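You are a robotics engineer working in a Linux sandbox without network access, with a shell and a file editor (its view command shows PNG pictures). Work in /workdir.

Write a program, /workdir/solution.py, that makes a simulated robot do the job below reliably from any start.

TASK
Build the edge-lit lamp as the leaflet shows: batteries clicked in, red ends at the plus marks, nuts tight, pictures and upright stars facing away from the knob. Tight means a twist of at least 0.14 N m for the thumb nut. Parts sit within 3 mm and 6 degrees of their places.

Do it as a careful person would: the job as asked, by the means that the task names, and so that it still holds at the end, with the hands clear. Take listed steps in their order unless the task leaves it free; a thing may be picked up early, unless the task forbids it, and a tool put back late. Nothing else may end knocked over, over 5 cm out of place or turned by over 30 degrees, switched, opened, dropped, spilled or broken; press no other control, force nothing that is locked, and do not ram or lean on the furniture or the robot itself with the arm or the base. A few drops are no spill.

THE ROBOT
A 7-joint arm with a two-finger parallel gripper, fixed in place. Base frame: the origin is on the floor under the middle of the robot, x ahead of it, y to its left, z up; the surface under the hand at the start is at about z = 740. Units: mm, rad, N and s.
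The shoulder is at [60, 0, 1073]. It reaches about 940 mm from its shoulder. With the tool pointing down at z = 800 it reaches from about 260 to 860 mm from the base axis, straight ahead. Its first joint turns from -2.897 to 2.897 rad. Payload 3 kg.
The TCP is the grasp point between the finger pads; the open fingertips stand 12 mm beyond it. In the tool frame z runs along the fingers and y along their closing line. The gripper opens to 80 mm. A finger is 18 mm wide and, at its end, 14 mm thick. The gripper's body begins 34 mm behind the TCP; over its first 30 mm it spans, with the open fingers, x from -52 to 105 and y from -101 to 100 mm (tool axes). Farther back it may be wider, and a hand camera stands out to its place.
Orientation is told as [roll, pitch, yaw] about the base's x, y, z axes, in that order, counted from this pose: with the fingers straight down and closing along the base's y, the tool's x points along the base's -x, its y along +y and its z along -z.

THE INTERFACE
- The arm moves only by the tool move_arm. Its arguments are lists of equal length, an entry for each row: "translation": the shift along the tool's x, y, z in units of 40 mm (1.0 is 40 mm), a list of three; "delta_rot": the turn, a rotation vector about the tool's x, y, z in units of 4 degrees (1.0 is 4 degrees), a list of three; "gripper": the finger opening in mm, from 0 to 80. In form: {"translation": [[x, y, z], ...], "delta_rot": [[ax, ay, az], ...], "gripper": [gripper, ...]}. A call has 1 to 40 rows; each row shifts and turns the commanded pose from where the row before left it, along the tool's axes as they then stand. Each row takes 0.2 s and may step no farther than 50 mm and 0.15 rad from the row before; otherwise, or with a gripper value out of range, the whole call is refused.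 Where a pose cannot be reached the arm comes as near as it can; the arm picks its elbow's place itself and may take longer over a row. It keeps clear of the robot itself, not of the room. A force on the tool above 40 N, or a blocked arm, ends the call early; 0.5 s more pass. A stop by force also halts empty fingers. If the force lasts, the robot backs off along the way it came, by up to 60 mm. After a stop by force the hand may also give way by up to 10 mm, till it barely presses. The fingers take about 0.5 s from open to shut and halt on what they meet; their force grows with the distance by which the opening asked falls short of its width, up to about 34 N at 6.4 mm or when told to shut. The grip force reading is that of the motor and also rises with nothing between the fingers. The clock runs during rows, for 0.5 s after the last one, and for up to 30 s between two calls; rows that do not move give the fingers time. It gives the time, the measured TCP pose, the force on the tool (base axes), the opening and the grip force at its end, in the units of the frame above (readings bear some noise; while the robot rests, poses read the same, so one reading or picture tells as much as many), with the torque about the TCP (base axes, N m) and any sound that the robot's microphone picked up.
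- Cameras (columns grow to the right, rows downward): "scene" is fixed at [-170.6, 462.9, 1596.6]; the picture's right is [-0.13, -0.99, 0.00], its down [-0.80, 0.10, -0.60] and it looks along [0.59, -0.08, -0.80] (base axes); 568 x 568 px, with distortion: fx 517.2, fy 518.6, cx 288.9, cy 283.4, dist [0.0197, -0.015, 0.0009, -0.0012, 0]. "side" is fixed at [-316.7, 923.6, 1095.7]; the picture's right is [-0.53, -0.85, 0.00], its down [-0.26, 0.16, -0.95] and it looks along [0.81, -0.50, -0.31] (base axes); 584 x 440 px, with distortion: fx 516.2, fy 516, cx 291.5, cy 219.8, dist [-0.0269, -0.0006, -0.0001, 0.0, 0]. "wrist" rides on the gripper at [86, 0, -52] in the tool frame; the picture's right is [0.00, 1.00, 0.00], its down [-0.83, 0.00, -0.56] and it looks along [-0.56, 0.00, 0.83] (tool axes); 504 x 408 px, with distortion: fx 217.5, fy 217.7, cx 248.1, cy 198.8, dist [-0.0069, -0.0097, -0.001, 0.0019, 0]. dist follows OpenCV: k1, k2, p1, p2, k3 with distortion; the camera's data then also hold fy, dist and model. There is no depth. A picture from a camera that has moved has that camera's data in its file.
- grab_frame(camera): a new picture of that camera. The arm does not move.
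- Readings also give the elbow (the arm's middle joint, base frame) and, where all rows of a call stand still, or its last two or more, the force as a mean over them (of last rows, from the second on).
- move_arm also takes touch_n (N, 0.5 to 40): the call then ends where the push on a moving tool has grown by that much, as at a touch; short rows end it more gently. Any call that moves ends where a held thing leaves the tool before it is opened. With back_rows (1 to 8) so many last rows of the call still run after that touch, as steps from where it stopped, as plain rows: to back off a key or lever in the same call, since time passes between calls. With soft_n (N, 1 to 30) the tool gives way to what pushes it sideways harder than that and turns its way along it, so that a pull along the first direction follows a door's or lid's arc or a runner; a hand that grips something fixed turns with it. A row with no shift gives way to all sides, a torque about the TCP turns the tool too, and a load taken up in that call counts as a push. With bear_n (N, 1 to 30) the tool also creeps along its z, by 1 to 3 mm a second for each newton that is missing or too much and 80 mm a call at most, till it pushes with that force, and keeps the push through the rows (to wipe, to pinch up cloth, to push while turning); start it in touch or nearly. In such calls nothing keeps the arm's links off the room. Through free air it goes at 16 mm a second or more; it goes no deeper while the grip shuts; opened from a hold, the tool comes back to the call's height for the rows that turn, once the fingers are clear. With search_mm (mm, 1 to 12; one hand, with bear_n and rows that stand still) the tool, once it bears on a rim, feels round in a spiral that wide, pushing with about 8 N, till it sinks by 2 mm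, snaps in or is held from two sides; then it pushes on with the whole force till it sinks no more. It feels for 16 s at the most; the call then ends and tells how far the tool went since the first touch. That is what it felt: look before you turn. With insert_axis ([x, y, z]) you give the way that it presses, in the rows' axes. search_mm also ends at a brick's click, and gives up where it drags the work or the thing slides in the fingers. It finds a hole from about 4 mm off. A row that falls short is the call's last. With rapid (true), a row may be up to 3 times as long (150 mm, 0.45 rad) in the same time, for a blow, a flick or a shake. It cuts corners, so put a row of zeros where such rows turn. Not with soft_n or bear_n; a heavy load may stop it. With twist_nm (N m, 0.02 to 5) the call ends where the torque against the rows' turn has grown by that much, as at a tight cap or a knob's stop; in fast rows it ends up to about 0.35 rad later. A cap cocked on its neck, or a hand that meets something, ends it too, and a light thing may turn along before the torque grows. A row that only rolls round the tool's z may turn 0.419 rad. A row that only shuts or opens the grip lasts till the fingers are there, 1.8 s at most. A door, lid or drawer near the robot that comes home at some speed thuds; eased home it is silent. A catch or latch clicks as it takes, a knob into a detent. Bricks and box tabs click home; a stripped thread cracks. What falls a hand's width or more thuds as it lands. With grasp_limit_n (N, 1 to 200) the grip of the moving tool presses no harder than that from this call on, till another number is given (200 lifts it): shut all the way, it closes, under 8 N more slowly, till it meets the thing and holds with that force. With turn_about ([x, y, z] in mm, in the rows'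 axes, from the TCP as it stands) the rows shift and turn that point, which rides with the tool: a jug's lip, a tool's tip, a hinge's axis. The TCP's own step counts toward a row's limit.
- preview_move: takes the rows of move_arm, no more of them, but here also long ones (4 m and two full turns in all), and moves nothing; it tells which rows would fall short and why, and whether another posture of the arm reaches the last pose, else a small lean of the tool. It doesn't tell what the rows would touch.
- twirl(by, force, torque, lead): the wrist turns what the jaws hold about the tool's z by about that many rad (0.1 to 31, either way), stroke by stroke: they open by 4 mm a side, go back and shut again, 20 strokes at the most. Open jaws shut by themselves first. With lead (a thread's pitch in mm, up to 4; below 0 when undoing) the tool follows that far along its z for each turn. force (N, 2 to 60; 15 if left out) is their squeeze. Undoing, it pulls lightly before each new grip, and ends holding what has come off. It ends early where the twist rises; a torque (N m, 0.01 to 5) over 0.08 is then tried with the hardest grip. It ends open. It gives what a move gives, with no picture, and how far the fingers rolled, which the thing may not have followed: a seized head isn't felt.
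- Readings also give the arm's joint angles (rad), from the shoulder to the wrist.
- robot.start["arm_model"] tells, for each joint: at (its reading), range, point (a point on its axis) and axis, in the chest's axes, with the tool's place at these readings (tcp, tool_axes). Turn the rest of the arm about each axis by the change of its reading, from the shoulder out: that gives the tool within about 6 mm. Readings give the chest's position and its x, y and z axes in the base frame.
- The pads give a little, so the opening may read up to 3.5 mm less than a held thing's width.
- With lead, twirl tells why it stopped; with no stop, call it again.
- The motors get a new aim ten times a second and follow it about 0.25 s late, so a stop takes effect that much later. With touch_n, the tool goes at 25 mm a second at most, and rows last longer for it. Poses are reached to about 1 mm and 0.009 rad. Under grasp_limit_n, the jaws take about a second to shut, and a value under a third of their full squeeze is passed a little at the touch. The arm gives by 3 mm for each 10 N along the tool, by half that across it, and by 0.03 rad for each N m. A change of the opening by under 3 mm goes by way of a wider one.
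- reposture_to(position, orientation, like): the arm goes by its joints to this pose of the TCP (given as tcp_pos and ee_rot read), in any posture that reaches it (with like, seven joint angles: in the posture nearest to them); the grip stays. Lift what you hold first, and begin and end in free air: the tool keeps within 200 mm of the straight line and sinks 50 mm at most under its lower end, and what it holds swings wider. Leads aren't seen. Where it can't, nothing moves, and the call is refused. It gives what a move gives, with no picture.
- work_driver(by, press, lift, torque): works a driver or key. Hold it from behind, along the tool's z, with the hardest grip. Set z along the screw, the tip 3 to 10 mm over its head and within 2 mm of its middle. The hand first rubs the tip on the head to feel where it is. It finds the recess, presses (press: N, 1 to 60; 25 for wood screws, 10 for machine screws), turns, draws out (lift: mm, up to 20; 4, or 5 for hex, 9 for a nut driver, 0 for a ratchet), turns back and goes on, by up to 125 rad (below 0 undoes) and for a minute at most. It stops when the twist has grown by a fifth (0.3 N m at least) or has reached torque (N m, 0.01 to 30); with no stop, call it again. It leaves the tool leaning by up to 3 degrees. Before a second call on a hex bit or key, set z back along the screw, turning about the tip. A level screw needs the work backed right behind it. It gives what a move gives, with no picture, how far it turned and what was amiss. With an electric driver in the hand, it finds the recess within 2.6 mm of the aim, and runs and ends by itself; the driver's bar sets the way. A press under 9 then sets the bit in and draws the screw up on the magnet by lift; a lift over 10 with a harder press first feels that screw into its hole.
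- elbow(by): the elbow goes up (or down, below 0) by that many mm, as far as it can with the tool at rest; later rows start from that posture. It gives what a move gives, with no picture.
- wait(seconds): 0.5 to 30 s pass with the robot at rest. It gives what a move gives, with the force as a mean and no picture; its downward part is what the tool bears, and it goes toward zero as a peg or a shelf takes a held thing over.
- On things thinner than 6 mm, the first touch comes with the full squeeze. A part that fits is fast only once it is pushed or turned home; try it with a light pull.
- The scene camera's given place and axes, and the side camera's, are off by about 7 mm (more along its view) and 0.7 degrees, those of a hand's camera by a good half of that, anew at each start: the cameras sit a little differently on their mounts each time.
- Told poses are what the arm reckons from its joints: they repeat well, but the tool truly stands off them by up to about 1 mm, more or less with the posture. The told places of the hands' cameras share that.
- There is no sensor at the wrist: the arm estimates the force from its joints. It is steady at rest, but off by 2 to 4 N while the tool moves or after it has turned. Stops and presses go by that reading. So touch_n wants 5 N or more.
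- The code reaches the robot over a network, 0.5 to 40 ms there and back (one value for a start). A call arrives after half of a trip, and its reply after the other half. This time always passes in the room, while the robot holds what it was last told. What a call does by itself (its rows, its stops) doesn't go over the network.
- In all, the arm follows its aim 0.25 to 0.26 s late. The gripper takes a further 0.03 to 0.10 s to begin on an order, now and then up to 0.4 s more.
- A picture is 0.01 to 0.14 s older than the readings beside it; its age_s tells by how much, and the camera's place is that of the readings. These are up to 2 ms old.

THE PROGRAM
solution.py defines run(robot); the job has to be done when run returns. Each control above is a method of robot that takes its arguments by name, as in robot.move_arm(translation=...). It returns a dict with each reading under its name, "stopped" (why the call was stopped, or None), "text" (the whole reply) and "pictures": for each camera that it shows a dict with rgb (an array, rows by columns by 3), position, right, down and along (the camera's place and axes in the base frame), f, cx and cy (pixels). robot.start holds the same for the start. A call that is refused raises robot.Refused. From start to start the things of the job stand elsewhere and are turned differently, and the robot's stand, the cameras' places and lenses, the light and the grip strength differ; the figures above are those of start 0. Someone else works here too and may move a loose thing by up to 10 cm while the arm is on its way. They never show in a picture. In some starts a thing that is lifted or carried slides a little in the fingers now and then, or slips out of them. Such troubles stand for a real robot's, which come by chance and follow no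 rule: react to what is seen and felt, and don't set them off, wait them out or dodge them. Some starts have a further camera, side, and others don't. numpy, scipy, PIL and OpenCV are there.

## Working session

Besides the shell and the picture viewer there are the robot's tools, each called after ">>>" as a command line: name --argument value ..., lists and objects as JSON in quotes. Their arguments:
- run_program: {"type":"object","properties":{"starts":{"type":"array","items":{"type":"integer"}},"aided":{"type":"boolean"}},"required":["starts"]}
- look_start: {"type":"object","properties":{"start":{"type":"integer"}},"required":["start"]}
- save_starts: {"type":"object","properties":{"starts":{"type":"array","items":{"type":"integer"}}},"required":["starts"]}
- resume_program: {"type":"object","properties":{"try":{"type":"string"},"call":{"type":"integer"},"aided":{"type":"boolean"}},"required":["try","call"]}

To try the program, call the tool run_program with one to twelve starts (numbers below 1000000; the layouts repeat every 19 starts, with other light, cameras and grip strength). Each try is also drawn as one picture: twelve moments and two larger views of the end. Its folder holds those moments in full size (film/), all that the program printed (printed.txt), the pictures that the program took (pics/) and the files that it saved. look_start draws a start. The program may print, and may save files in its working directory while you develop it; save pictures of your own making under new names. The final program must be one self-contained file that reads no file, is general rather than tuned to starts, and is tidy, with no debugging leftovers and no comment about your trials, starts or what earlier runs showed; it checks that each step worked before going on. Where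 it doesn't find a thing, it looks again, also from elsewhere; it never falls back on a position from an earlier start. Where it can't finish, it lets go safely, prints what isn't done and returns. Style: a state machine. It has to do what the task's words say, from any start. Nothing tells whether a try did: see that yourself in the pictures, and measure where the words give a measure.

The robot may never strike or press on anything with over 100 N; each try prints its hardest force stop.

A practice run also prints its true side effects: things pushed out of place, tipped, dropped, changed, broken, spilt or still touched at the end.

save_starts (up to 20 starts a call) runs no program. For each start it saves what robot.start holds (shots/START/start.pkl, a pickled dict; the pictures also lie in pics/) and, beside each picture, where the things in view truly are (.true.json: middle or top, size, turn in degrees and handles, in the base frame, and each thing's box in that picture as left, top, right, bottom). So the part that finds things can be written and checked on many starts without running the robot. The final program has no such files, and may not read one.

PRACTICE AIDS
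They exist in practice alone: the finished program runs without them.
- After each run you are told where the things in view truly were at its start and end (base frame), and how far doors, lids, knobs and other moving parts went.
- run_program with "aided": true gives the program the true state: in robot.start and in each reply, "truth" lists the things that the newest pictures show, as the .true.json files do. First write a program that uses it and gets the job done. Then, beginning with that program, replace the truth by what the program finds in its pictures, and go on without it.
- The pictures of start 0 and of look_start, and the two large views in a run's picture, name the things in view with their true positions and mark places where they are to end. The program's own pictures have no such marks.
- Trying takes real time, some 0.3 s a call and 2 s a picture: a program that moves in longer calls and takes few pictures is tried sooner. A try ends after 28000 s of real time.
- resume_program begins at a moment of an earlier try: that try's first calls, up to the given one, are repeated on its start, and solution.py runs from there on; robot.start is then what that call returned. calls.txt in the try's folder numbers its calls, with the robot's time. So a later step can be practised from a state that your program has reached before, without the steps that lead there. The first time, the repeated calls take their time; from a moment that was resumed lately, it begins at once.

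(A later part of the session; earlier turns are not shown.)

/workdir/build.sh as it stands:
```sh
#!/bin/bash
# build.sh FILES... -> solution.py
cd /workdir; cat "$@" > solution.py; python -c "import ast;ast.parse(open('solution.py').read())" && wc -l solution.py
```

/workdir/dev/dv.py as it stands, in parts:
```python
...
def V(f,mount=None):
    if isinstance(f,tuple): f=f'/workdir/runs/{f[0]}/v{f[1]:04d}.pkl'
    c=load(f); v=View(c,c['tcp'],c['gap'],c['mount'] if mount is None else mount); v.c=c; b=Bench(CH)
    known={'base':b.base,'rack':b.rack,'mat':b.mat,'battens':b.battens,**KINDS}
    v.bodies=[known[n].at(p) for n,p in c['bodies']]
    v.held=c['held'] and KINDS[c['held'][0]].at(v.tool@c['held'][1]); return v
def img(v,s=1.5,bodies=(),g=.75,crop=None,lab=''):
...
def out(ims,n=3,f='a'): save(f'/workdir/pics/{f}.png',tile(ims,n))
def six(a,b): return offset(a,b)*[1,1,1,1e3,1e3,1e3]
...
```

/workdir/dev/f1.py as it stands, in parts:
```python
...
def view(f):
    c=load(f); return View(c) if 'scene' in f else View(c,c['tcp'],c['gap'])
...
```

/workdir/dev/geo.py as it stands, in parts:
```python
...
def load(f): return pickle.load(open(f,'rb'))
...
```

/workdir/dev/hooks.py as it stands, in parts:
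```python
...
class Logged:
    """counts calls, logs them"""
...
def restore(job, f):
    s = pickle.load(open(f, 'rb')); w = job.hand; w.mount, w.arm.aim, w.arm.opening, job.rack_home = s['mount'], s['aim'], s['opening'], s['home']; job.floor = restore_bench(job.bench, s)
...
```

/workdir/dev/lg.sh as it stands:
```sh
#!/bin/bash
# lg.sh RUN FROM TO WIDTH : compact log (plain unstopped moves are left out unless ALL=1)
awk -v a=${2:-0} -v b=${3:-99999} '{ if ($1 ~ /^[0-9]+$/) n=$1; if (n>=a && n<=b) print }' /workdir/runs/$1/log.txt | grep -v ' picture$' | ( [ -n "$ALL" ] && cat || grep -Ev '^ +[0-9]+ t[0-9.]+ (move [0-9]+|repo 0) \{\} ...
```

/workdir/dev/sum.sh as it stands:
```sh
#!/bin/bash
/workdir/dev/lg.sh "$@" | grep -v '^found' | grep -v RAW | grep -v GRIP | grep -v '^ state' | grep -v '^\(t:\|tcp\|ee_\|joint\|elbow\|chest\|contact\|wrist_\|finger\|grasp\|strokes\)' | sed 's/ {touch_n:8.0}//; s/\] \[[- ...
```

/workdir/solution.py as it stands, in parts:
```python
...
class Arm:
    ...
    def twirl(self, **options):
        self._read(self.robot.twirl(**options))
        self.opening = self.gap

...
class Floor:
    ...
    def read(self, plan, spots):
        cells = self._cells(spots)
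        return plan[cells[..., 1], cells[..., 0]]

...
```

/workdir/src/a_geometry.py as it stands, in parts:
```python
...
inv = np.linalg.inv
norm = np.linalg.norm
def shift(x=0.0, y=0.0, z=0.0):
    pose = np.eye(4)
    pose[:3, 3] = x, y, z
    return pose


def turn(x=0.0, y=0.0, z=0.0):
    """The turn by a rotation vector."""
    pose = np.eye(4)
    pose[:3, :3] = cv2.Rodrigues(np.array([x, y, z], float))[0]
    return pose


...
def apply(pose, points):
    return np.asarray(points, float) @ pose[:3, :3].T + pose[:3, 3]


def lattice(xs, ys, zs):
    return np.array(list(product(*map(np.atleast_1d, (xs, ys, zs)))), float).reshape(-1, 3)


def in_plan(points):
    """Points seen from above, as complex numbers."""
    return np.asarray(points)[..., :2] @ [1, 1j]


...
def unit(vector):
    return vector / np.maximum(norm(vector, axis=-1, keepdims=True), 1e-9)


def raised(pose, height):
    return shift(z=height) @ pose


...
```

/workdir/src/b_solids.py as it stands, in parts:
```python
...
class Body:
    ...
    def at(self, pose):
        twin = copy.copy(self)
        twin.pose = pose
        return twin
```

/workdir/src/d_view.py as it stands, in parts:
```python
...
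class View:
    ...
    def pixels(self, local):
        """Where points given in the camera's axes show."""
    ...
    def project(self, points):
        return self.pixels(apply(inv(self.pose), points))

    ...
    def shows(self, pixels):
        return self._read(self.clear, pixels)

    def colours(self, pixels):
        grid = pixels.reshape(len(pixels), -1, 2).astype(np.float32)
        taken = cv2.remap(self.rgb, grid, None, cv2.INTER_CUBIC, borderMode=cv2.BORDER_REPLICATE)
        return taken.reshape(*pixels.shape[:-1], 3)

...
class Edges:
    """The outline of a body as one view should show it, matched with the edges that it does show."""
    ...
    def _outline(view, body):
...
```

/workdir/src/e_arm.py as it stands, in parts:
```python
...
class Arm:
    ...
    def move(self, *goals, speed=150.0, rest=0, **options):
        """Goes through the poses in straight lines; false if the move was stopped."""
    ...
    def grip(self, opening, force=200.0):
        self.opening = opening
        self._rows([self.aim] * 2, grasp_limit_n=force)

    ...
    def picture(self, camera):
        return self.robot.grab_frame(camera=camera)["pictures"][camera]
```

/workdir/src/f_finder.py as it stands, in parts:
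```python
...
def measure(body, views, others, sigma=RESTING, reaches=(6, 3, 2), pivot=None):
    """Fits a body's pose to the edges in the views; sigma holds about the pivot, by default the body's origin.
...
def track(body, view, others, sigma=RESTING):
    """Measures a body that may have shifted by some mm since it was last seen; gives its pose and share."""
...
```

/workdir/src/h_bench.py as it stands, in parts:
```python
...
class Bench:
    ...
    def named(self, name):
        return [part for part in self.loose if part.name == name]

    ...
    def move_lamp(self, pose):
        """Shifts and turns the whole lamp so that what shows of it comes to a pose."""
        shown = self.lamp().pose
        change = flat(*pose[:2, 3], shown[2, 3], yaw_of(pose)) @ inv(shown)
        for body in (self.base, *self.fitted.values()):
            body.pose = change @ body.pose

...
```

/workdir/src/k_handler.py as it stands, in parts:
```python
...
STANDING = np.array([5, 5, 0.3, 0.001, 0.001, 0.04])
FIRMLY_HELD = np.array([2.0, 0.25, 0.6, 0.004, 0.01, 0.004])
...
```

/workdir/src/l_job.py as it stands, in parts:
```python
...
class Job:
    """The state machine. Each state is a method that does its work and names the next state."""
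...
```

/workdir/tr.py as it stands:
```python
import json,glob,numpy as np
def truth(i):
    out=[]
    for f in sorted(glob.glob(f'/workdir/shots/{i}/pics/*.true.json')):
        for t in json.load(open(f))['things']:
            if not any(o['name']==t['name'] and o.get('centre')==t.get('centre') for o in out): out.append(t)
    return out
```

```bash
cd /workdir; cat > dev/st.py <<'E'
# per-step one-liners: held measure, entry, short, seated
import sys,re,glob
for d in sys.argv[1:]:
  for f in sorted(glob.glob(f'/workdir/runs/{d}/log.txt')):
    o=[]; 
    for l in open(f):
        w=re.sub(r'[\[\]]',' ',l).split()
        if not w: continue
        if w[0]=='STEP': o.append('|'+''.join(x[0] for x in w[2:w.index('cost')] )); k=0
        elif w[0] in('held','slid') and k<2:
            v=[float(x) for x in w[1:]]
            if w[0]=='slid' or abs(v[0])>1.5 or abs(v[2])>1.5 or abs(v[4])>20: o.append(f'{w[0][0]}({v[0]:.0f},{v[2]:.0f},{v[4]:.0f};{v[6]})')
            k+=1
        elif w[0]=='short' and abs(float(w[1]))>1.2: o.append('sh'+w[1]); k=9
        elif w[0]=='SETBACK': o.append('!')
    print(f.split('/')[3][4:], re.sub(r'( sh[-0-9.]+| !){6,}',' !!!',' '.join(o)))
E
python dev/st.py '012_*'; for r in 22 23 24; do grep -B14 -m1 "found no way" runs/012_start$r/log.txt | grep -v "picture\|RAW" | cut -c1-130 | tail -6; done
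```

```text
start19 |pb s(-1,-1,-23;0.88) |bb |gb |b |b |b s(1,-0,64;0.81) |lp |lp |rp |sp s(-1,0,92;0.88) !!!
start20 |nP |bP |bP |pb |bb |gb |b |b |b |lp s(1,-2,-28;0.82) |lp |rp |sp s(-4,2,115;0.85) |d |n ! |n s(-2,1,8;0.67) !!!
start21 |bbP |pb s(-0,-1,-16;0.83) |bb |gb |b ! |b |b s(0,-0,9;0.68) !!!
start22 |nP |nP |nP |pb |bb |gb |b |b |b |lp s(0,-0,-8;0.43) |lp |rp |sp |d !!!
start23 |pb |bb |gb |b |b |b s(-1,-1,8;0.78) |lp |lp |rp |sp ! ! ! ! s(2,-2,-72;0.63) |d |n |n s(0,-0,32;0.75) |n s(0,0,0;0.0) |n |bp |pp !!!
start24 |nP |pbP |pb |bb |gb |b s(0,-1,-37;0.5) |b s(-0,-1,-7;0.47) |b !!!
start25 |pb |bb |gb !!!
start26 |nP !!!
start27 |pbP |pb |bb ! |bb |gb |b |b !!!
start28 |pb s(0,-1,-15;0.86) |bb |gb |b |b |b |lp |lp |rp s(-1,-1,-12;0.83) |sp s(1,-0,-45;0.47) |d |n ! |n !!!
start29 |bP |pbP |nP |pb |bb ! |bb |gb |b |b |b s(1,-1,-1;0.5) |lp s(1,-2,-17;0.82) |lp |rp sh2.1 sh1.8 |sp s(1,-0,24;0.31) !!!
start30 |pb |bb |gb |b |b s(-0,0,3;0.5) |b h(-2,-1,-4;0.94) |lp |lp |rp |sp s(0,1,-56;0.41) |d |n |n s(-0,0,17;0.88) ! |n s(-1,0,-0;0.85) !!!
  310 t541.1 move 7 {'touch_n': 8.0} [306.2, 842.7, 783.1] [0.0, 0.651, -1.892] F[-1.2, 0.6, 0.9] T[-0.13, 0.03, 0.08] g41.5/0.1 
  311 t542.2 move 2 {'grasp_limit_n': 200.0} [306.2, 842.8, 783.0] [0.0, 0.651, -1.893] F[-1.5, -0.6, -0.1] T[-0.14, -0.03, -0.03]
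  312 t543.8 move 5 {} [305.7, 842.6, 818.5] [0.002, 0.653, -1.892] F[-1.8, -0.7, -0.1] T[-0.04, -0.12, -0.34] g27.0/42.0 
STATE FIT
  313 t545.9 move 5 {} [300.5, 823.1, 937.4] [0.002, 0.651, -1.892] F[-0.6, -0.2, -1.3] T[0.05, 0.04, 0.03] g27.0/41.7 
SETBACK it found no way there; nothing moved
  377 t1283.5 move 7 {'touch_n': 8.0} [637.4, 417.3, 805.0] [-0.002, 0.953, 2.402] F[-0.3, 0.1, 0.2] T[0.04, -0.05, -0.06] g17.6/0
  378 t1284.6 move 2 {'grasp_limit_n': 200.0} [637.5, 417.3, 805.0] [-0.002, 0.953, 2.403] F[-0.2, 0.3, 0.0] T[-0.07, -0.06, -0.03
  379 t1286.2 move 5 {} [637.8, 417.2, 840.8] [-0.002, 0.951, 2.402] F[0.6, 0.1, -2.9] T[-0.13, -0.13, -0.24] g3.5/44.1 
STATE FIT
  380 t1288.0 move 5 {} [637.6, 416.9, 974.2] [0.0, 0.951, 2.404] F[-0.4, -0.5, -3.0] T[0.15, -0.11, 0.12] g3.5/43.6 
SETBACK it found no way there; nothing moved
  170 t278.3 move 7 {'touch_n': 8.0} [704.9, 537.4, 757.0] [0.002, 0.401, -2.648] F[-0.7, -3.0, 2.7] T[0.35, 0.01, 0.18] g43.8/0.1
  171 t279.9 move 2 {'grasp_limit_n': 200.0} [704.8, 537.7, 757.1] [-0.002, 0.402, -2.648] F[0.1, -1.6, 3.5] T[0.2, 0.04, 0.1] g12
  172 t281.4 move 5 {} [704.4, 537.8, 790.8] [-0.002, 0.402, -2.648] F[1.9, -0.2, -0.8] T[0.23, 0.13, 0.08] g12.8/44.1 
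STATE FIT
  173 t282.8 move 3 {} [704.3, 537.1, 861.1] [0.0, 0.4, -2.648] F[0.5, -2.3, -1.4] T[0.27, 0.0, 0.04] g12.8/45.0 
SETBACK it found no way there; nothing moved
```

```bash
cd /workdir; cat > dev/x1.py <<'E'
import math
def run(robot):
    st = dict(o=robot.start)
    def rep(tag, o):
        st['o'] = o
        T = {t['name']: t for t in (o.get('truth') or [])}
        n, b = T.get('thumb nut'), T.get('slotted deck')
        print(tag, 't', o['t'], 'z', o['tcp_pos'][2], 'yaw', o['ee_rot'][2], 'q7', o['joint angles'][6], 'F', o['contact_force'], 'Tz', o['wrist_torque'][2], 'g', o['finger_gap'],
              'nut', n and (n['centre'], n['yaw']), 'deck', b and b['yaw'], 'STOP' if o['stopped'] else '', o.get('heard') or '', flush=True)
    def mv(rolls, gap, dz=0.0, **kw):
        n = len(rolls)
        return robot.move_arm(translation=[[0, 0, dz / 40 / n]] * n, delta_rot=[[0, 0, math.degrees(r) / 4] for r in rolls], gripper=[gap] * n, **kw)
    def roll(a, gap, step=0.41, **kw):
        n = max(1, math.ceil(abs(a) / step)); return mv([a / n] * n, gap, **kw)
    print(list(robot.start))
    mv([0], 30); done = 0
    o = roll(-1.2 - robot.start['joint angles'][6], 30); rep('ready', o)
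    for k in range(18):
        mv([0], 0, grasp_limit_n=200)
        o = roll(2.8, 0, twist_nm=0.25); rep(f'stroke{k}', o)
        if o['stopped']:
            done += 1
            if done == 2: break
        mv([0], 30); o = roll(-1.2 - o['joint angles'][6], 30, dz=0.35)
    mv([0], 30); o = roll(-1.2 - o['joint angles'][6], 30); rep('back', o); rep('shut', mv([0], 0))
    for k in range(10): rep('fine', roll(0.08, 0))
    rep('open', mv([0], 30)); roll(-1.2 - st['o']['joint angles'][6], 30)
    for f in (15, 40):
        o = robot.twirl(by=6, force=f, torque=0.22); print(o['stopped'], o['fingers rolled'], o['strokes']); rep('twirl', mv([0], 30))
E
cp dev/x1.py solution.py; grep -n "^26[678] " runs/012_start28/calls.txt
```

```text
266:266 478.7 s move_arm
267:267 479.6 s move_arm
268:268 547.1 s twirl
```

>>> resume_program --try "012_start28" --call 267 --aided true

```text
start 28: the program ran to its end; ended at 550 s after 27 calls; force stops 0; side effects: none; picture: runs/013_start28/film.png
truly, at the start (base frame, mm): lamp base middle [549.0, 487.0, 769.0], turned -41.0 degrees; green light bar middle [295.0, 557.0, 749.0], turned -72.0 degrees; pink light bar middle [100.0, 552.0, 749.0], turned 133.0 degrees; blue light bar middle [175.0, 596.0, 749.0], turned -171.0 degrees; short panel middle [633.0, 179.0, 763.0], turned -40.0 degrees; short panel middle [661.0, 213.0, 763.0], turned -40.0 degrees; long panel middle [689.0, 246.0, 763.0], turned -40.0 degrees; star panel middle [718.0, 280.0, 763.0], turned -40.0 degrees; green pane middle [746.0, 314.0, 786.0], turned -40.0 degrees; pink pane middle [774.0, 347.0, 805.0], turned -40.0 degrees; blue pane middle [803.0, 381.0, 822.0], turned -40.0 degrees; slotted deck middle [352.0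, 724.0, 773.0], turned -55.0 degrees; battery middle [393.0, 439.0, 747.0], turned 130.0 degrees; battery middle [498.0, 243.0, 747.0], turned 24.0 degrees; battery middle [369.0, 316.0, 747.0], turned -150.0 degrees; thumb nut middle [207.0, 455.0, 747.0], turned 24.0 degrees
truly, at the end (base frame, mm): lamp base middle [519.0, 504.0, 769.0], turned -41.0 degrees; green light bar middle [492.0, 474.0, 760.0], turned 139.0 degrees; pink light bar middle [510.0, 495.0, 760.0], turned -41.0 degrees; blue light bar middle [529.0, 516.0, 760.0], turned 139.0 degrees; short panel middle [442.0, 571.0, 768.0], turned 49.0 degrees; short panel middle [596.0, 438.0, 768.0], turned 49.0 degrees; long panel middle [570.0, 562.0, 768.0], turned -41.0 degrees; star panel middle [469.0, 446.0, 768.0], turned -41.0 degrees; green pane middle [746.0, 314.0, 786.0], turned -40.0 degrees; pink pane middle [774.0, 347.0, 805.0], turned -40.0 degrees; blue pane middle [803.0, 381.0, 822.0], turned -40.0 degrees; slotted deck middle [519.0, 504.0, 799.0], turned -41.0 degrees; battery middle [550.0, 541.0, 762.0], turned -41.0 degrees; battery middle [593.0, 504.0, 762.0], turned -41.0 degrees; battery middle [507.0, 578.0, 762.0], turned -41.0 degrees; thumb nut middle [492.0, 630.0, 800.0], turned 118.0 degrees
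pos', 'ee_rot', 'contact_force', 'wrist_torque', 'finger_gap', 'grasp_force', 'joint angles', 'elbow', "joints allow a turn about the tool's z of", 'chest position', 'chest axes', 'truth', 'pictures', 'arm_model']
ready t 482.6 z 807.2 yaw 2.175 q7 -1.002 F [-0.4, 2.4, 2.2] Tz -0.37 g 29.9 nut ([492.0, 630.0, 802.0], -18.0) deck -41.0  
stroke0 t 485.1 z 806.9 yaw 1.049 q7 0.049 F [0.4, -2.4, -1.0] Tz 0.14 g 20.1 nut ([493.0, 630.0, 802.0], -82.0) deck -41.0 STOP 
stroke1 t 490.8 z 805.8 yaw -0.258 q7 1.25 F [-2.1, -1.6, -4.0] Tz 0.37 g 20.1 nut ([492.0, 630.0, 801.0], 131.0) deck -41.0 STOP 
back t 493.4 z 805.6 yaw 2.196 q7 -1.03 F [-1.2, -1.3, -0.4] Tz -0.13 g 30.1 nut ([492.0, 630.0, 801.0], 131.0) deck -41.0  
shut t 494.3 z 805.6 yaw 2.194 q7 -1.028 F [-0.5, -1.5, 0.3] Tz -0.07 g 20.1 nut ([492.0, 630.0, 801.0], 131.0) deck -41.0  
fine t 495.0 z 805.6 yaw 2.114 q7 -0.955 F [-0.5, 0.3, -0.8] Tz 0.01 g 20.1 nut ([492.0, 630.0, 801.0], 126.0) deck -41.0  
fine t 495.7 z 805.6 yaw 2.033 q7 -0.88 F [-0.7, -0.1, -0.5] Tz -0.07 g 20.1 nut ([492.0, 630.0, 801.0], 122.0) deck -41.0  
fine t 496.4 z 805.6 yaw 1.951 q7 -0.803 F [-1.0, -0.3, -0.3] Tz 0.02 g 20.1 nut ([492.0, 630.0, 801.0], 117.0) deck -41.0  
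fine t 497.1 z 805.6 yaw 1.874 q7 -0.731 F [-1.5, -1.2, -1.3] Tz -0.04 g 20.1 nut ([492.0, 630.0, 801.0], 113.0) deck -41.0  
fine t 497.8 z 805.5 yaw 1.794 q7 -0.658 F [-1.8, -1.5, -1.9] Tz 0.08 g 20.1 nut ([492.0, 630.0, 801.0], 108.0) deck -41.0  
fine t 498.6 z 805.5 yaw 1.717 q7 -0.585 F [-2.0, -1.4, -2.1] Tz -0.06 g 20.1 nut ([492.0, 630.0, 801.0], 103.0) deck -41.0  
fine t 499.2 z 805.5 yaw 1.635 q7 -0.508 F [-0.4, -1.8, -1.8] Tz 0.03 g 20.1 nut ([492.0, 630.0, 801.0], 99.0) deck -41.0  
fine t 499.9 z 805.5 yaw 1.557 q7 -0.436 F [-1.2, -2.1, -1.3] Tz -0.02 g 20.1 nut ([492.0, 630.0, 801.0], 94.0) deck -41.0  
fine t 500.7 z 805.5 yaw 1.468 q7 -0.354 F [-1.1, -1.2, -2.1] Tz 0.05 g 20.1 nut ([492.0, 630.0, 801.0], 89.0) deck -41.0  
fine t 501.6 z 805.5 yaw 1.389 q7 -0.281 F [-1.7, -2.0, -1.4] Tz 0.02 g 20.1 nut ([492.0, 630.0, 801.0], 85.0) deck -41.0  
open t 502.5 z 805.5 yaw 1.389 q7 -0.281 F [-1.6, -1.6, -1.5] Tz 0.02 g 30.1 nut ([492.0, 630.0, 801.0], 85.0) deck -41.0  
None 6.004 3
twirl t 523.7 z 804.5 yaw -0.546 q7 1.501 F [-0.7, -3.6, -4.6] Tz 0.26 g 30.3 nut ([492.0, 630.0, 800.0], 102.0) deck -41.0  
None 6.004 3
twirl t 550.5 z 804.0 yaw -0.265 q7 1.239 F [-0.7, -2.9, -4.9] Tz 0.21 g 29.8 nut ([492.0, 630.0, 800.0], 118.0) deck -41.0
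```

```bash
cd /workdir; python - <<'E'
s=open('dev/x1.py').read()
s=s[:s.index("    print(list(robot.start))")]+'''    mv([0], 30); roll(-1.4 - robot.start['joint angles'][6], 30, dz=2.4)
    def back(): mv([0], 30); return roll(-1.4 - st['o']['joint angles'][6], 30)
    for k in range(12):
        a = mv([0], 0, grasp_limit_n=200); st['o'] = o = roll(2.8, 0); print('T', a['wrist_torque'][2], o['wrist_torque'][2], end=' ')
        if k > 9: rep(f'stroke{k}', o)
        back()
    last, stuck = None, 0
    for k in range(4):
        rep('shut', mv([0], 0))
        for j in range(8):
            o = roll(0.3, 0); st['o'] = o; n = [t for t in o['truth'] if t['name'] == 'thumb nut']; y = n and n[0]['yaw']
            print(' ', y, o['wrist_torque'][2], o['stopped'] or '', o.get('heard') or '', end=';')
            stuck += y == last or (last is not None and abs(y - last) < 3); last = y
            if stuck > 4: break
        rep('', o); back()
        if stuck > 4: break
    for f in (15, 40):
        o = robot.twirl(by=6, force=f, torque=0.22); print(o['stopped'], o['fingers rolled'], o['strokes'], o.get('heard')); rep('twirl', mv([0], 30))
'''
open('dev/x1.py','w').write(s)
E
cp dev/x1.py solution.py
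```

```text
(no output)
```

>>> resume_program --try "012_start28" --call 267 --aided true

```text
start 28: the program ran to its end; ended at 626 s after 85 calls; force stops 0; side effects: none; picture: runs/014_start28/film.png
truly, at the start (base frame, mm): lamp base middle [549.0, 487.0, 769.0], turned -41.0 degrees; green light bar middle [295.0, 557.0, 749.0], turned -72.0 degrees; pink light bar middle [100.0, 552.0, 749.0], turned 133.0 degrees; blue light bar middle [175.0, 596.0, 749.0], turned -171.0 degrees; short panel middle [633.0, 179.0, 763.0], turned -40.0 degrees; short panel middle [661.0, 213.0, 763.0], turned -40.0 degrees; long panel middle [689.0, 246.0, 763.0], turned -40.0 degrees; star panel middle [718.0, 280.0, 763.0], turned -40.0 degrees; green pane middle [746.0, 314.0, 786.0], turned -40.0 degrees; pink pane middle [774.0, 347.0, 805.0], turned -40.0 degrees; blue pane middle [803.0, 381.0, 822.0], turned -40.0 degrees; slotted deck middle [352.0, 724.0, 773.0], turned -55.0 degrees; battery middle [393.0, 439.0, 747.0], turned 130.0 degrees; battery middle [498.0, 243.0, 747.0], turned 24.0 degrees; battery middle [369.0, 316.0, 747.0], turned -150.0 degrees; thumb nut middle [207.0, 455.0, 747.0], turned 24.0 degrees
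truly, at the end (base frame, mm): lamp base middle [518.0, 504.0, 769.0], turned -41.0 degrees; pink light bar middle [510.0, 495.0, 760.0], turned -41.0 degrees; short panel middle [442.0, 571.0, 768.0], turned 49.0 degrees; short panel middle [595.0, 438.0, 768.0], turned 49.0 degrees; star panel middle [468.0, 446.0, 768.0], turned -41.0 degrees; green pane middle [746.0, 314.0, 786.0], turned -40.0 degrees; pink pane middle [774.0, 347.0, 805.0], turned -40.0 degrees; blue pane middle [803.0, 381.0, 822.0], turned -40.0 degrees; slotted deck middle [518.0, 505.0, 799.0], turned -41.0 degrees; thumb nut middle [492.0, 631.0, 797.0], turned -50.0 degrees; thumb nut middle [309.0, 410.0, 747.0], turned -69.0 degrees; thumb nut middle [466.0, 394.0, 747.0], turned 113.0 degrees; thumb nut middle [424.0, 370.0, 747.0], turned 174.0 degrees; deck rest middle [352.0, 724.0, 750.0], turned -55.0 degrees; leaflet middle [711.0, 714.0, 873.0], turned -50.0 degrees; battery rest middle [457.0, 294.0, 744.0], turned -45.0 degrees
T -0.38 -0.06 T -0.4 -0.1 T -0.45 -0.16 T -0.37 -0.11 T -0.36 0.01 T -0.32 -0.1 T -0.28 0.01 T -0.42 -0.05 T -0.39 -0.11 T -0.36 -0.06 T -0.41 -0.11 stroke10 t 546.4 z 804.1 yaw -0.401 q7 1.389 F [-0.5, 1.4, -3.1] Tz -0.11 g 19.7 nut ([424.0, 370.0, 747.0], 174.0) deck -41.0  
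T -0.43 -0.05 stroke11 t 552.9 z 804.3 yaw -0.414 q7 1.407 F [-0.4, 1.4, -0.1] Tz -0.05 g 20.1 nut ([424.0, 370.0, 747.0], 174.0) deck -41.0  
shut t 556.6 z 804.7 yaw 2.4 q7 -1.216 F [-1.4, 2.3, 3.3] Tz -0.36 g 19.7 nut ([424.0, 370.0, 747.0], 174.0) deck -41.0  
  -160.0 -0.38  ;  -177.0 -0.23  ;  166.0 -0.31  ;  149.0 -0.36  ;  132.0 -0.25  ;  115.0 -0.1  ;  97.0 -0.14  ;  79.0 -0.07  ; t 562.5 z 804.2 yaw -0.002 q7 1.03 F [-1.0, 0.3, 0.8] Tz -0.07 g 19.7 nut ([424.0, 370.0, 747.0], 174.0) deck -41.0  
shut t 566.0 z 804.7 yaw 2.423 q7 -1.232 F [-0.1, 5.9, 3.2] Tz -0.43 g 20.1 nut ([424.0, 370.0, 747.0], 174.0) deck -41.0  
  62.0 -0.35  ;  45.0 -0.33  ;  28.0 -0.27  ;  10.0 -0.27  ;  -7.0 -0.24  ;  -24.0 -0.11  ;  -30.0 -0.17  ;  -42.0 0.01  ; t 571.8 z 804.3 yaw 0.026 q7 1.009 F [-0.1, -0.2, 0.1] Tz 0.01 g 19.7 nut ([424.0, 370.0, 747.0], 174.0) deck -41.0  
shut t 575.6 z 804.4 yaw 2.438 q7 -1.246 F [-1.0, 1.8, 2.9] Tz -0.13 g 20.1 nut ([424.0, 370.0, 747.0], 174.0) deck -41.0  
  -42.0 -0.25  ;  -50.0 -0.17  ;  -50.0 -0.28  ;  -50.0 -0.34  ;  -50.0 -0.16  ;  -50.0 -0.21  ; t 580.6 z 805.5 yaw 0.633 q7 0.454 F [-0.1, 2.3, -2.2] Tz -0.21 g 20.1 nut ([424.0, 370.0, 747.0], 174.0) deck -41.0  
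None 6.004 3 None
twirl t 604.5 z 804.4 yaw -0.37 q7 1.353 F [-0.8, 0.5, -0.6] Tz -0.12 g 29.6 nut ([424.0, 370.0, 747.0], 174.0) deck -41.0  
the twist at the wrist rose to the torque asked for 0.035 2 None
twirl t 625.7 z 804.2 yaw 2.484 q7 -1.299 F [0.0, 3.9, 2.9] Tz -0.31 g 29.8 nut ([424.0, 370.0, 747.0], 174.0) deck -41.0
```

```bash
cd /workdir
grep -B3 -m2 "lamp is not where" runs/012_start23/log.txt | cut -c1-100; grep -B3 -m2 "is not where" runs/012_start21/log.txt | cut -c1-130; grep -m1 "^found" runs/012_start21/log.txt | sed 's/.*blue pane//' | cut -c1-500;  grep "^found" runs/012_start27/log.txt | sed 's/.*blue pane//' | cut -c1-400 | head -2; grep -B2 -m1 "out of reach" runs/012_start27/log.txt | cut -c1-150
```

```text
  222 t401.0 move 16 {} [516.9, 558.3, 827.1] [0.002, -0.297, 2.365] F[-0.1, 0.0, -1.8] T[-0.14, -0.
  223 picture
 lamp [ 0.5 -0.2 -0.2  0.1 -0.2 -0.4] 0.59
SETBACK the lamp is not where it was
--
  226 t405.7 move 4 {} [517.3, 558.1, 827.8] [0.002, -0.297, 2.365] F[-0.6, 0.8, -2.3] T[-0.27, -0.1
  227 picture
 lamp [ 0.3 -0.2 -0.   0.2 -0.3 -0.2] 0.57
SETBACK the lamp is not where it was
  115 t211.2 move 3 {} [386.5, 398.1, 796.9] [0.0, 0.002, -2.25] F[0.1, 2.8, -2.6] T[-0.06, -0.41, -0.57] g16.3/0.0 
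  116 picture
 part [ 0. -0.  0.  0.  0.  0.] 0.0
SETBACK the battery is not where it was
', [721.0, 367.0, 745.0]), ('battery', [386.0, 399.0, 747.0]), ('battery', [261.0, 476.0, 747.0]), ('battery', [742.0, 453.0, 747.0]), ('deck', [345.0, 719.0, 761.0]), ('nut', [336.0, 416.0, 740.0]), ('nut', [384.0, 343.0, 740.0]), ('nut', [370.0, 446.0, 740.0]), ('nut', [450.0, 372.0, 740.0]), ('blue bar', [459.0, 456.0, 740.0]), ('pink bar', [227.0, 608.0, 740.0]), ('green bar', [122.0, 639.0, 740.0])] 739.9 [-0.8 -0.9  3.1  4.6 -0.7 -1.1]
', [744.0, 385.0, 746.0]), ('battery', [392.0, 401.0, 746.0]), ('battery', [364.0, 344.0, 746.0]), ('battery', [429.0, 320.0, 746.0]), ('deck', [325.0, 780.0, 759.0]), ('nut', [437.0, 438.0, 739.0]), ('nut', [351.0, 470.0, 739.0]), ('nut', [325.0, 435.0, 739.0]), ('nut', [274.0, 485.0, 739.0]), ('blue bar', [156.0, 528.0, 739.0]), ('pink bar', [389.0, 626.0, 739.0]), ('green bar', [223.0, 621.0, 7
', [744.0, 385.0, 746.0]), ('battery', [436.0, 292.0, 746.0]), ('deck', [326.0, 780.0, 759.0]), ('nut', [437.0, 438.0, 739.0]), ('nut', [351.0, 470.0, 739.0]), ('nut', [325.0, 435.0, 739.0]), ('nut', [274.0, 485.0, 739.0])] 739.0999999999999 [ 1.   2.  -6.8  1.2 -0.9 -0.1]
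  195 picture
found [('left panel', [548.0, 207.0, 746.0]), ('right panel', [581.0, 237.0, 746.0]), ('long panel', [614.0, 266.0, 746.0]), ('star panel', [646.0, 29
SETBACK a place is out of reach
```

```bash
cd /workdir; cat > /tmp/a.py <<'E'
exec(open('/workdir/dev/dv.py').read())
ims=[]
for r,n in [(21,116),(23,223),(27,195)]:
    v=V((f'012_start{r}',n)); ims.append(img(v,1.05,[b for b in v.bodies if b.name in('base','battery','mat')],lab=f'{r}/{n}'))
out(ims,3)
E
python /tmp/a.py;  dev/sum.sh 012_start21 105 135 130 | sed 's/STATE //g' | cut -c1-400;  dev/sum.sh 012_start27 175 200 130 | sed 's/STATE //g' | cut -c1-400
```

```text
 entered [-0.3 0.3 0.2 -2.7 -1.1 0.7];107 t197.8 move 3 [483.2,496.3,766.4] F[-0.7,-0.8,1.6] g13.3/28.9 stopped in row 3:TOUCH;short 0.0;VERIFY;lamp [0.3 2.8 0.2 0.2 -0.1 -3.3] 0.96;SEATED green bar [-0.2 0.8 -3.5 -11.2 -25.1 1.8] 0.98;CHOOSE;PICK;
STEP 3 battery cost 0.7 grip [0. 0. 5.] [0. 0. -1.] -1.0 skew 0.0;part [0. -0. 0. 0. 0. 0.] 0.0;SETBACK the battery is not where it was;RECOVER;CHOOSE;PICK;
STEP 3 battery cost 0.7 grip [0. 0. 5.] [0. 0. -1.] -1.0 skew 0.0;part [-0.3 -0.6 0.3 0. -0.8 6.6] 0.82;126 t230.6 move 7 [335.1,356.5,752.6] F[0.2,-0.4,-0.9] g28.6/0.0 ;FIT;lamp [-0.7 -0.3 0.2 -0.5 -0.4 -0.9] 0.93;held [0.1 0.1 0.1 -0.2 1. 0.8] 0.96;134 t246.3 move 10 {touch_n:24} [503.8,601.3,767.8] F[-1.3,-2.0,11.7] g12.9/29.4 heard:snap;short 0.8 snap;VERIFY;
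SETBACK a place is out of reach;RECOVER;SURVEY;
```

View /workdir/pics/a.png

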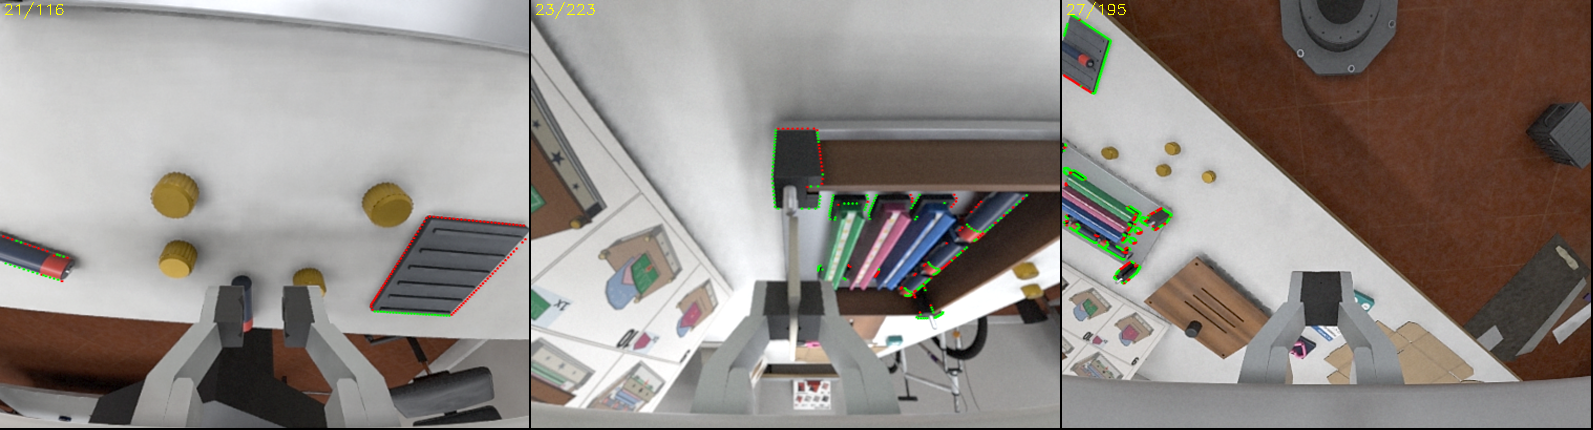

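```bash
cd /workdir; cat > dev/h1.py <<'E'
exec(open('/workdir/dev/dv.py').read())
def outline_score(view, body, poses):
    points, tangents, _, _ = Edges._outline(view, body)
    o=[]
    for pose in poses:
        a, b = (view.project(apply(pose, points + side * tangents)) for side in (-0.65, 0.65))
        where, normals = (a + b) / 2, unit(b - a) @ [[0, 1.0], [-1.0, 0]]
        line = view.colours(where[:, None] + np.arange(-2, 2.1, 1)[:, None] * normals[:, None])
        step = norm(line[:, 2:] - line[:, :-2], axis=2).max(1)
        o.append((norm(b - a, axis=1) * view.shows(where) * (np.minimum(step / TH, 1) - 0.6)).sum())
    return np.array(o)
TH=float(sys.argv[1]) if len(sys.argv)>1 else .15
ims=[]
for f in sorted(glob.glob('/workdir/runs/012_*/v*.pkl')):
    c=load(f)
    if not c['held'] or not ('pane' in c['held'][0]): continue
    key=(f.split('/')[3],c['held'][0])
    if key==globals().get('last') and 'star' not in key[1]: continue
    cnt=globals().get('cnt',0)+1 if key==globals().get('last') else 0
    last=key
    if cnt>1 or ('left' in key[1] or 'right' in key[1]): continue
    v=V(f); G=lattice(np.arange(-4,4.1,2),(0,3,6),np.arange(-.4,.41,.02)); piv=v.tool@shift(z=4)
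    t=time.time(); poses=[piv@shift(x,0,z)@turn(y=p)@inv(piv)@v.held.pose for x,z,p in G]
    s=outline_score(v,v.held,poses)-(np.abs(G)@[1,1,20]); k=s.argmax(); k0=np.abs(G).sum(1).argmin()
    print(f[-16:-4],key[1],G[k],round(s[k]),round(s[k0]),round(time.time()-t,1))
    if 'star' in key[1]:
        im=img(v,2.2,[],lab=f[-12:-4])
        for p in v.project(apply(poses[k],v.held.corners)): cv2.circle(im,tuple(int(x) for x in (p+.5)*2.2),2,(255,0,0),-1)
        im=im[int(150*2.2):int(390*2.2),int(218*2.2):int(278*2.2)].copy(); cv2.putText(im,f[-12:-4],(3,14),0,.45,(255,255,0),1); ims.append(im)
out(ims,12)
E
python dev/h1.py
```

```text
tart19/v0154 long panel [4. 0. 0.] 77 75 0.2
tart19/v0212 star panel [0. 0. 0.] 56 56 0.2
tart19/v0214 star panel [ 0.    0.   -0.14] 54 43 0.2
tart20/v0209 long panel [4. 0. 0.] 75 73 0.2
tart20/v0266 star panel [ 0.    0.   -0.08] 40 40 0.2
tart22/v0209 long panel [ 4.    0.   -0.02] 102 101 0.2
tart22/v0267 star panel [ 2.    0.   -0.08] 61 59 0.2
tart23/v0166 long panel [ 4.    0.   -0.04] 90 86 0.2
tart23/v0223 star panel [0. 0. 0.] 58 58 0.2
tart23/v0227 star panel [0. 0. 0.] 58 58 0.2
tart23/v0363 blue pane [0. 0. 0.] 142 142 0.2
tart28/v0167 long panel [ 4.    3.   -0.02] 91 89 0.1
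tart28/v0225 star panel [0. 0. 0.] 57 57 0.1
tart29/v0217 long panel [0. 0. 0.] 79 79 0.1
tart29/v0276 star panel [0.   0.   0.12] 43 30 0.1
tart29/v0284 star panel [4.   3.   0.16] 36 16 0.1
tart30/v0167 long panel [0. 0. 0.] 89 89 0.1
tart30/v0224 star panel [ 0.    0.   -0.02] 53 53 0.1
```

View /workdir/pics/a.png

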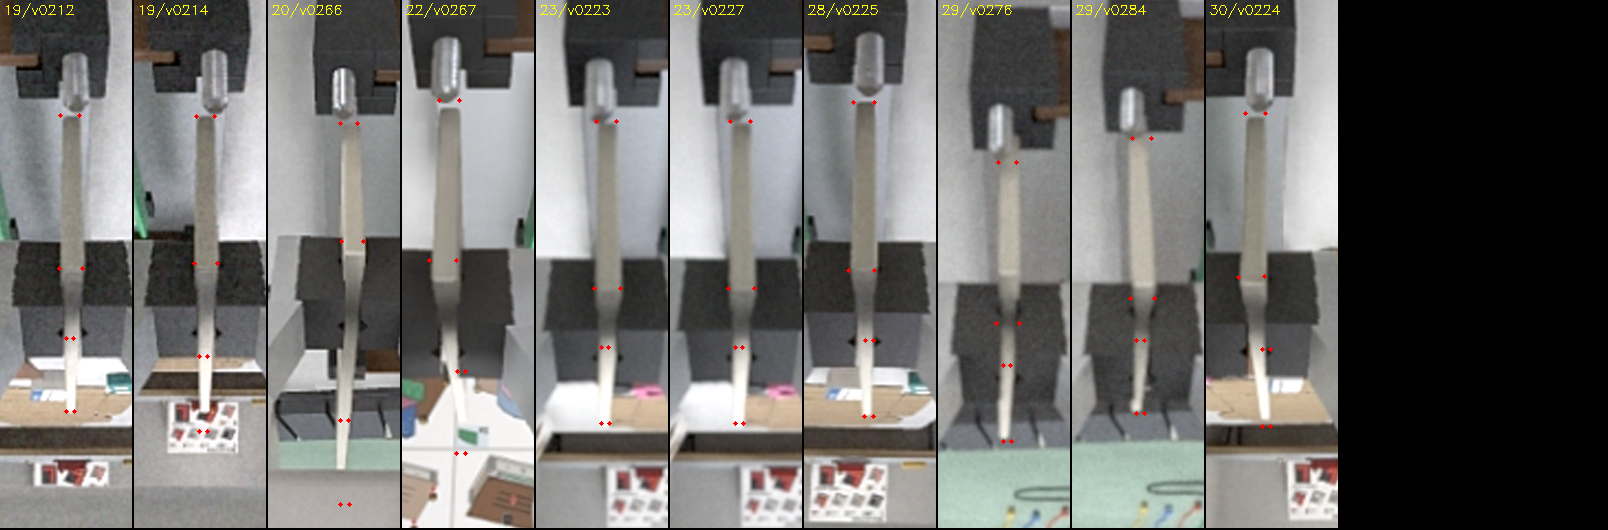

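```bash
cd /workdir; cat > dev/h1.py <<'E'
exec(open('/workdir/dev/dv.py').read())
def sheet_pose(view, sheet):
    """Finds how a thin sheet, seen edge-on, has slid between the fingers, from the corners along its rim."""
    solid, pads = sheet.solids[0], view.tool @ shift(z=4)
    to_pads = inv(pads) @ sheet.pose
    corners = apply(to_pads, np.unique(solid.corners * [1, 0, 1], axis=0))
    corners = corners[np.argsort(np.angle((corners - corners.mean(0)) @ [1, 0, 1j]))]
    eye = apply(inv(pads), view.pose[:3, 3])
    sides = [(a, b) for a, b in zip(corners, np.roll(corners, -1, 0)) if np.cross(b - a, eye - a)[1] > 0]
    ends = np.unique(np.vstack(sides), axis=0)
    shares = np.linspace(0, 1, 25)[1:-1, None]
    points = np.vstack([ends] + [a + (b - a) * shares for a, b in sides])
    slides = lattice(np.arange(-8, 8.1), np.arange(-1.5, 7, 1.5), np.arange(-0.4, 0.401, 0.01))
    moved = (points @ [1, 0, 1j]) * np.exp(-1j * slides[:, 2:]) + in_plan(slides)[:, None]
    local = apply(inv(view.pose) @ pads, np.stack([moved.real, np.broadcast_to(points[:, 1], moved.shape), moved.imag], -1))
    where = view.pixels(local)
    aside = (2 * view.focal[0] / local[..., 2:] + 2) * [1, 0]
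    middle, left, right, above, below = (view.colours(where + step) for step in (0, -aside, aside, (0, -1.5), (0, 1.5)))
    seen = (where[..., 1] > 3) & (where[..., 1] < view.project(apply(view.tool, (29, 0, -33)))[1] - 4)
    ridge = np.minimum(np.minimum(norm(middle - left, axis=-1), norm(middle - right, axis=-1)) / 0.12, 1)
    step = np.minimum(norm(above - below, axis=-1) / 0.15, 1)
    rim = (seen * (ridge - 0.3 - step))[:, len(ends):].reshape(len(slides), len(sides), -1)
    rows = where[:, len(ends):, 1].reshape(rim.shape)
    score = ((rim * np.abs(np.gradient(rows, axis=2))).sum((1, 2)) + K * (seen * (step - 0.5))[:, :len(ends)].sum(1)
             - np.abs(slides) @ PR)
    x, z, pitch = slides[score.argmax()]; sheet_pose.o = (slides[score.argmax()], round(score.max()), round(score[np.abs(slides).sum(1).argmin()]))
    return pads @ shift(x, 0, z) @ turn(y=pitch) @ inv(pads) @ sheet.pose
K=20; PR=[1.5,2,60]
ims=[]; last=None
for f in sorted(glob.glob('/workdir/runs/01[12]_*/v*.pkl')):
    c=load(f)
    if not c['held'] or not ('pane' in c['held'][0]): continue
    key=(f.split('/')[3],c['held'][0]); cnt=cnt+1 if key==last else 0; last=key
    if cnt>('star' in key[1]): continue
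    v=V(f); t=time.time(); P=sheet_pose(v,v.held); t=time.time()-t
    p,sh,_=measure(v.held,[v],v.bodies,FIRMLY_HELD,(6,3,2),v.tool)
    print(f[-12:-4],key[1][:6],*sheet_pose.o,'| std',six(v.tool,p@inv(v.held.pose)@v.tool)[[0,2,4]].round(1),round(sh,2),round(t,1),end='  ##  ' if len(ims)%1 else '\n')
    if 'star' in key[1] or 'pane'==key[1][-4:]:
        im=img(v,1.6,[])
        for p in v.project(apply(P,v.held.corners)): cv2.circle(im,tuple(int(x) for x in (p+.5)*1.6),2,(255,0,0),-1)
        im=im[int(100*1.6):int(400*1.6),int(218*1.6):int(278*1.6)].copy(); cv2.putText(im,f[-12:-4],(3,14),0,.45,(255,255,0),1); ims.append(im)
out(ims,17)
E
python dev/h1.py | sed 's/  */ /g'
```

```text
11/v0097 long p [0. 0. 0.04] 81 65 | std [ 0.1 0. -0.4] 1.0 0.1
11/v0116 left p [0. 0. 0.] 133 133 | std [-0.7 -0.3 2.2] 0.97 0.1
11/v0135 right [0. 0. 0.] 89 89 | std [-0.1 -0.2 3.8] 0.79 0.1
11/v0155 star p [ 0. -1.5 0. ] 61 48 | std [-0.2 -0.1 -0.8] 0.52 0.1
t9/v0116 long p [0. 0. 0.] 83 83 | std [-0. -0.1 -4.5] 0.95 0.1
t9/v0135 left p [ 8. 0. -0.02] 124 121 | std [-0.7 -0.1 -1.9] 0.98 0.1
t9/v0154 right [ 0. -1.5 -0.01] 71 62 | std [ 0.1 -0.2 -0.7] 0.94 0.1
t9/v0173 star p [ 1. -1.5 0.01] 61 60 | std [-0.2 -0.3 -5.4] 0.48 0.1
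t9/v0273 blue p [-2. 0. 0.03] 66 65 | std [0.3 0. 0.4] 0.86 0.2
t9/v0294 pink p [ 1. -1.5 0. ] 177 149 | std [-0.8 0. -1.2] 0.64 0.0
19/v0154 long p [ 0. -1.5 -0.04] 64 54 | std [-0.1 -0.1 0.3] 1.0 0.1
19/v0173 left p [1. 0. 0.06] 111 108 | std [-0.3 -0.2 5.4] 1.0 0.1
19/v0193 right [ 6. 0. -0.16] 102 69 | std [-0.4 -0.2 6.1] 1.0 0.1
19/v0212 star p [0. 0. 0.] 60 60 | std [-0.8 -0.2 -4.9] 0.43 0.1
19/v0214 star p [ 1. -1.5 -0.01] 54 29 | std [ 0.1 -0.1 -3.9] 0.62 0.1
20/v0209 long p [0. 1.5 0.03] 73 72 | std [-0.3 -0.1 0.3] 0.82 0.1
20/v0228 left p [0. 0. 0.02] 118 96 | std [-0.7 -0.2 9.5] 0.97 0.1
20/v0247 right [ 8. -1.5 -0.02] 116 89 | std [-0.4 -0.3 6.9] 0.85 0.1
20/v0266 star p [-1. 0. -0.02] 45 35 | std [0.3 0.1 1.9] 0.73 0.1
22/v0209 long p [ 0. 0. -0.02] 104 95 | std [ 0.1 0.1 -2.1] 0.47 0.1
22/v0228 left p [ 7. 4.5 -0.09] 147 132 | std [0.2 0. 1.2] 0.94 0.1
22/v0248 right [0. 0. 0.] 146 146 | std [-0. 0.1 -0.4] 0.93 0.1
22/v0267 star p [-1. 0. 0.] 66 66 | std [-0.1 -0. -5.8] 0.9 0.1
23/v0166 long p [ 0. -1.5 -0.01] 79 73 | std [ 0.2 -0.2 -0.6] 1.0 0.1
23/v0185 left p [0. 0. 0.01] 132 117 | std [-0.4 0.1 -1.2] 0.9 0.1
23/v0204 right [0. 0. 0.01] 141 131 | std [-0.7 -0.3 3.5] 0.88 0.1
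23/v0223 star p [-1. 0. 0.] 61 53 | std [-0.2 -0.1 1.4] 0.54 0.1
23/v0227 star p [-1. 0. 0.] 68 45 | std [ 0.2 -0. 1.5] 0.6 0.1
23/v0363 blue p [0. 0. 0.] 144 144 | std [ 0.1 0.1 -2.1] 0.97 0.2
28/v0167 long p [ 0. -1.5 -0.01] 75 52 | std [ 0. -0.2 2.1] 0.96 0.1
28/v0186 left p [ 8. 0. -0.09] 122 102 | std [-0.8 -0.2 4.9] 0.97 0.1
28/v0205 right [ 7. -1.5 -0.04] 108 84 | std [-0.9 -0.2 -2.4] 0.84 0.1
28/v0225 star p [0. 0. 0.01] 67 65 | std [ 0.2 -0.1 -4.9] 0.29 0.1
29/v0217 long p [ 1. -1.5 0. ] 74 55 | std [-0.3 -0.2 -4. ] 0.84 0.1
29/v0236 left p [2. 0. 0.07] 105 85 | std [-0.1 -0.3 -1.1] 0.95 0.1
29/v0256 right [ 0. 1.5 -0.02] 119 102 | std [0.4 0.1 8.8] 0.92 0.1
29/v0276 star p [-3. 0. 0.14] 43 14 | std [0.1 0. 0.6] 0.26 0.1
29/v0284 star p [4. 0. 0.12] 45 13 | std [ 0. -0. -0.1] 0.12 0.1
30/v0167 long p [ 0. 0. -0.02] 72 70 | std [-0.5 0.1 -2.8] 1.0 0.1
30/v0186 left p [ 6. 0. -0.16] 132 110 | std [-0.6 -0. -2.3] 0.96 0.1
30/v0205 right [ 0. -1.5 0. ] 126 98 | std [-0.8 0. 0.2] 0.88 0.1
30/v0224 star p [-1. 0. 0.01] 62 57 | std [-0.1 -0. -1.2] 0.41 0.1
```

```bash
cd /workdir; cat > dev/x2.py <<'E'
def run(robot):
    global LOG
    LOG = Logged(robot); job = Job(LOG); restore(job, '/workdir/runs/012_start29/s0101.pkl'); h = job.hand; a = h.arm; B = h.bench
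    a.aim = a.pose; B.loose.remove(B.named('blue bar')[0]); pink = B.fitted[0]
    blue = B.kinds['blue bar'].at(B.base.pose @ shift(y=16)); home = B.base.pose.copy()
    def look(tag):
        v = h.picture(); p, s = track(B.base, v, [pink, blue], STANDING); B.move_lamp(p); blue.pose = B.base.pose @ shift(y=16)
        q, s2, _ = measure(pink, [v], [B.base, blue], np.array([.5, 1, .5, .3, .01, .01]), (6, 4, 3, 2))
        print(tag, 'gap', a.gap, 'lamp', six(home, p)[[0, 1, 5]], 'hand y', round(apply(inv(B.base.pose), a.pose[:3, 3])[1] - 16, 1), 'pink', six(pink.pose, q)[[1, 2, 3]], round(s2, 2))
    look('held')
    for g in (14.4, 15.4, 16.4):
        a.grip(g); look(g); a.grip(0); look('shut')
    a.grip(14.6); a.move(raised(a.aim, 25), speed=40); look('lifted')
E
ls runs/012_start29/s01*; ./build.sh src/[a-z]_*.py dev/hooks.py dev/x2.py
```

```text
runs/012_start29/s0101.pkl
runs/012_start29/s0109.pkl
runs/012_start29/s0129.pkl
runs/012_start29/s0149.pkl
runs/012_start29/s0168.pkl
runs/012_start29/s0187.pkl
1774 solution.py
```

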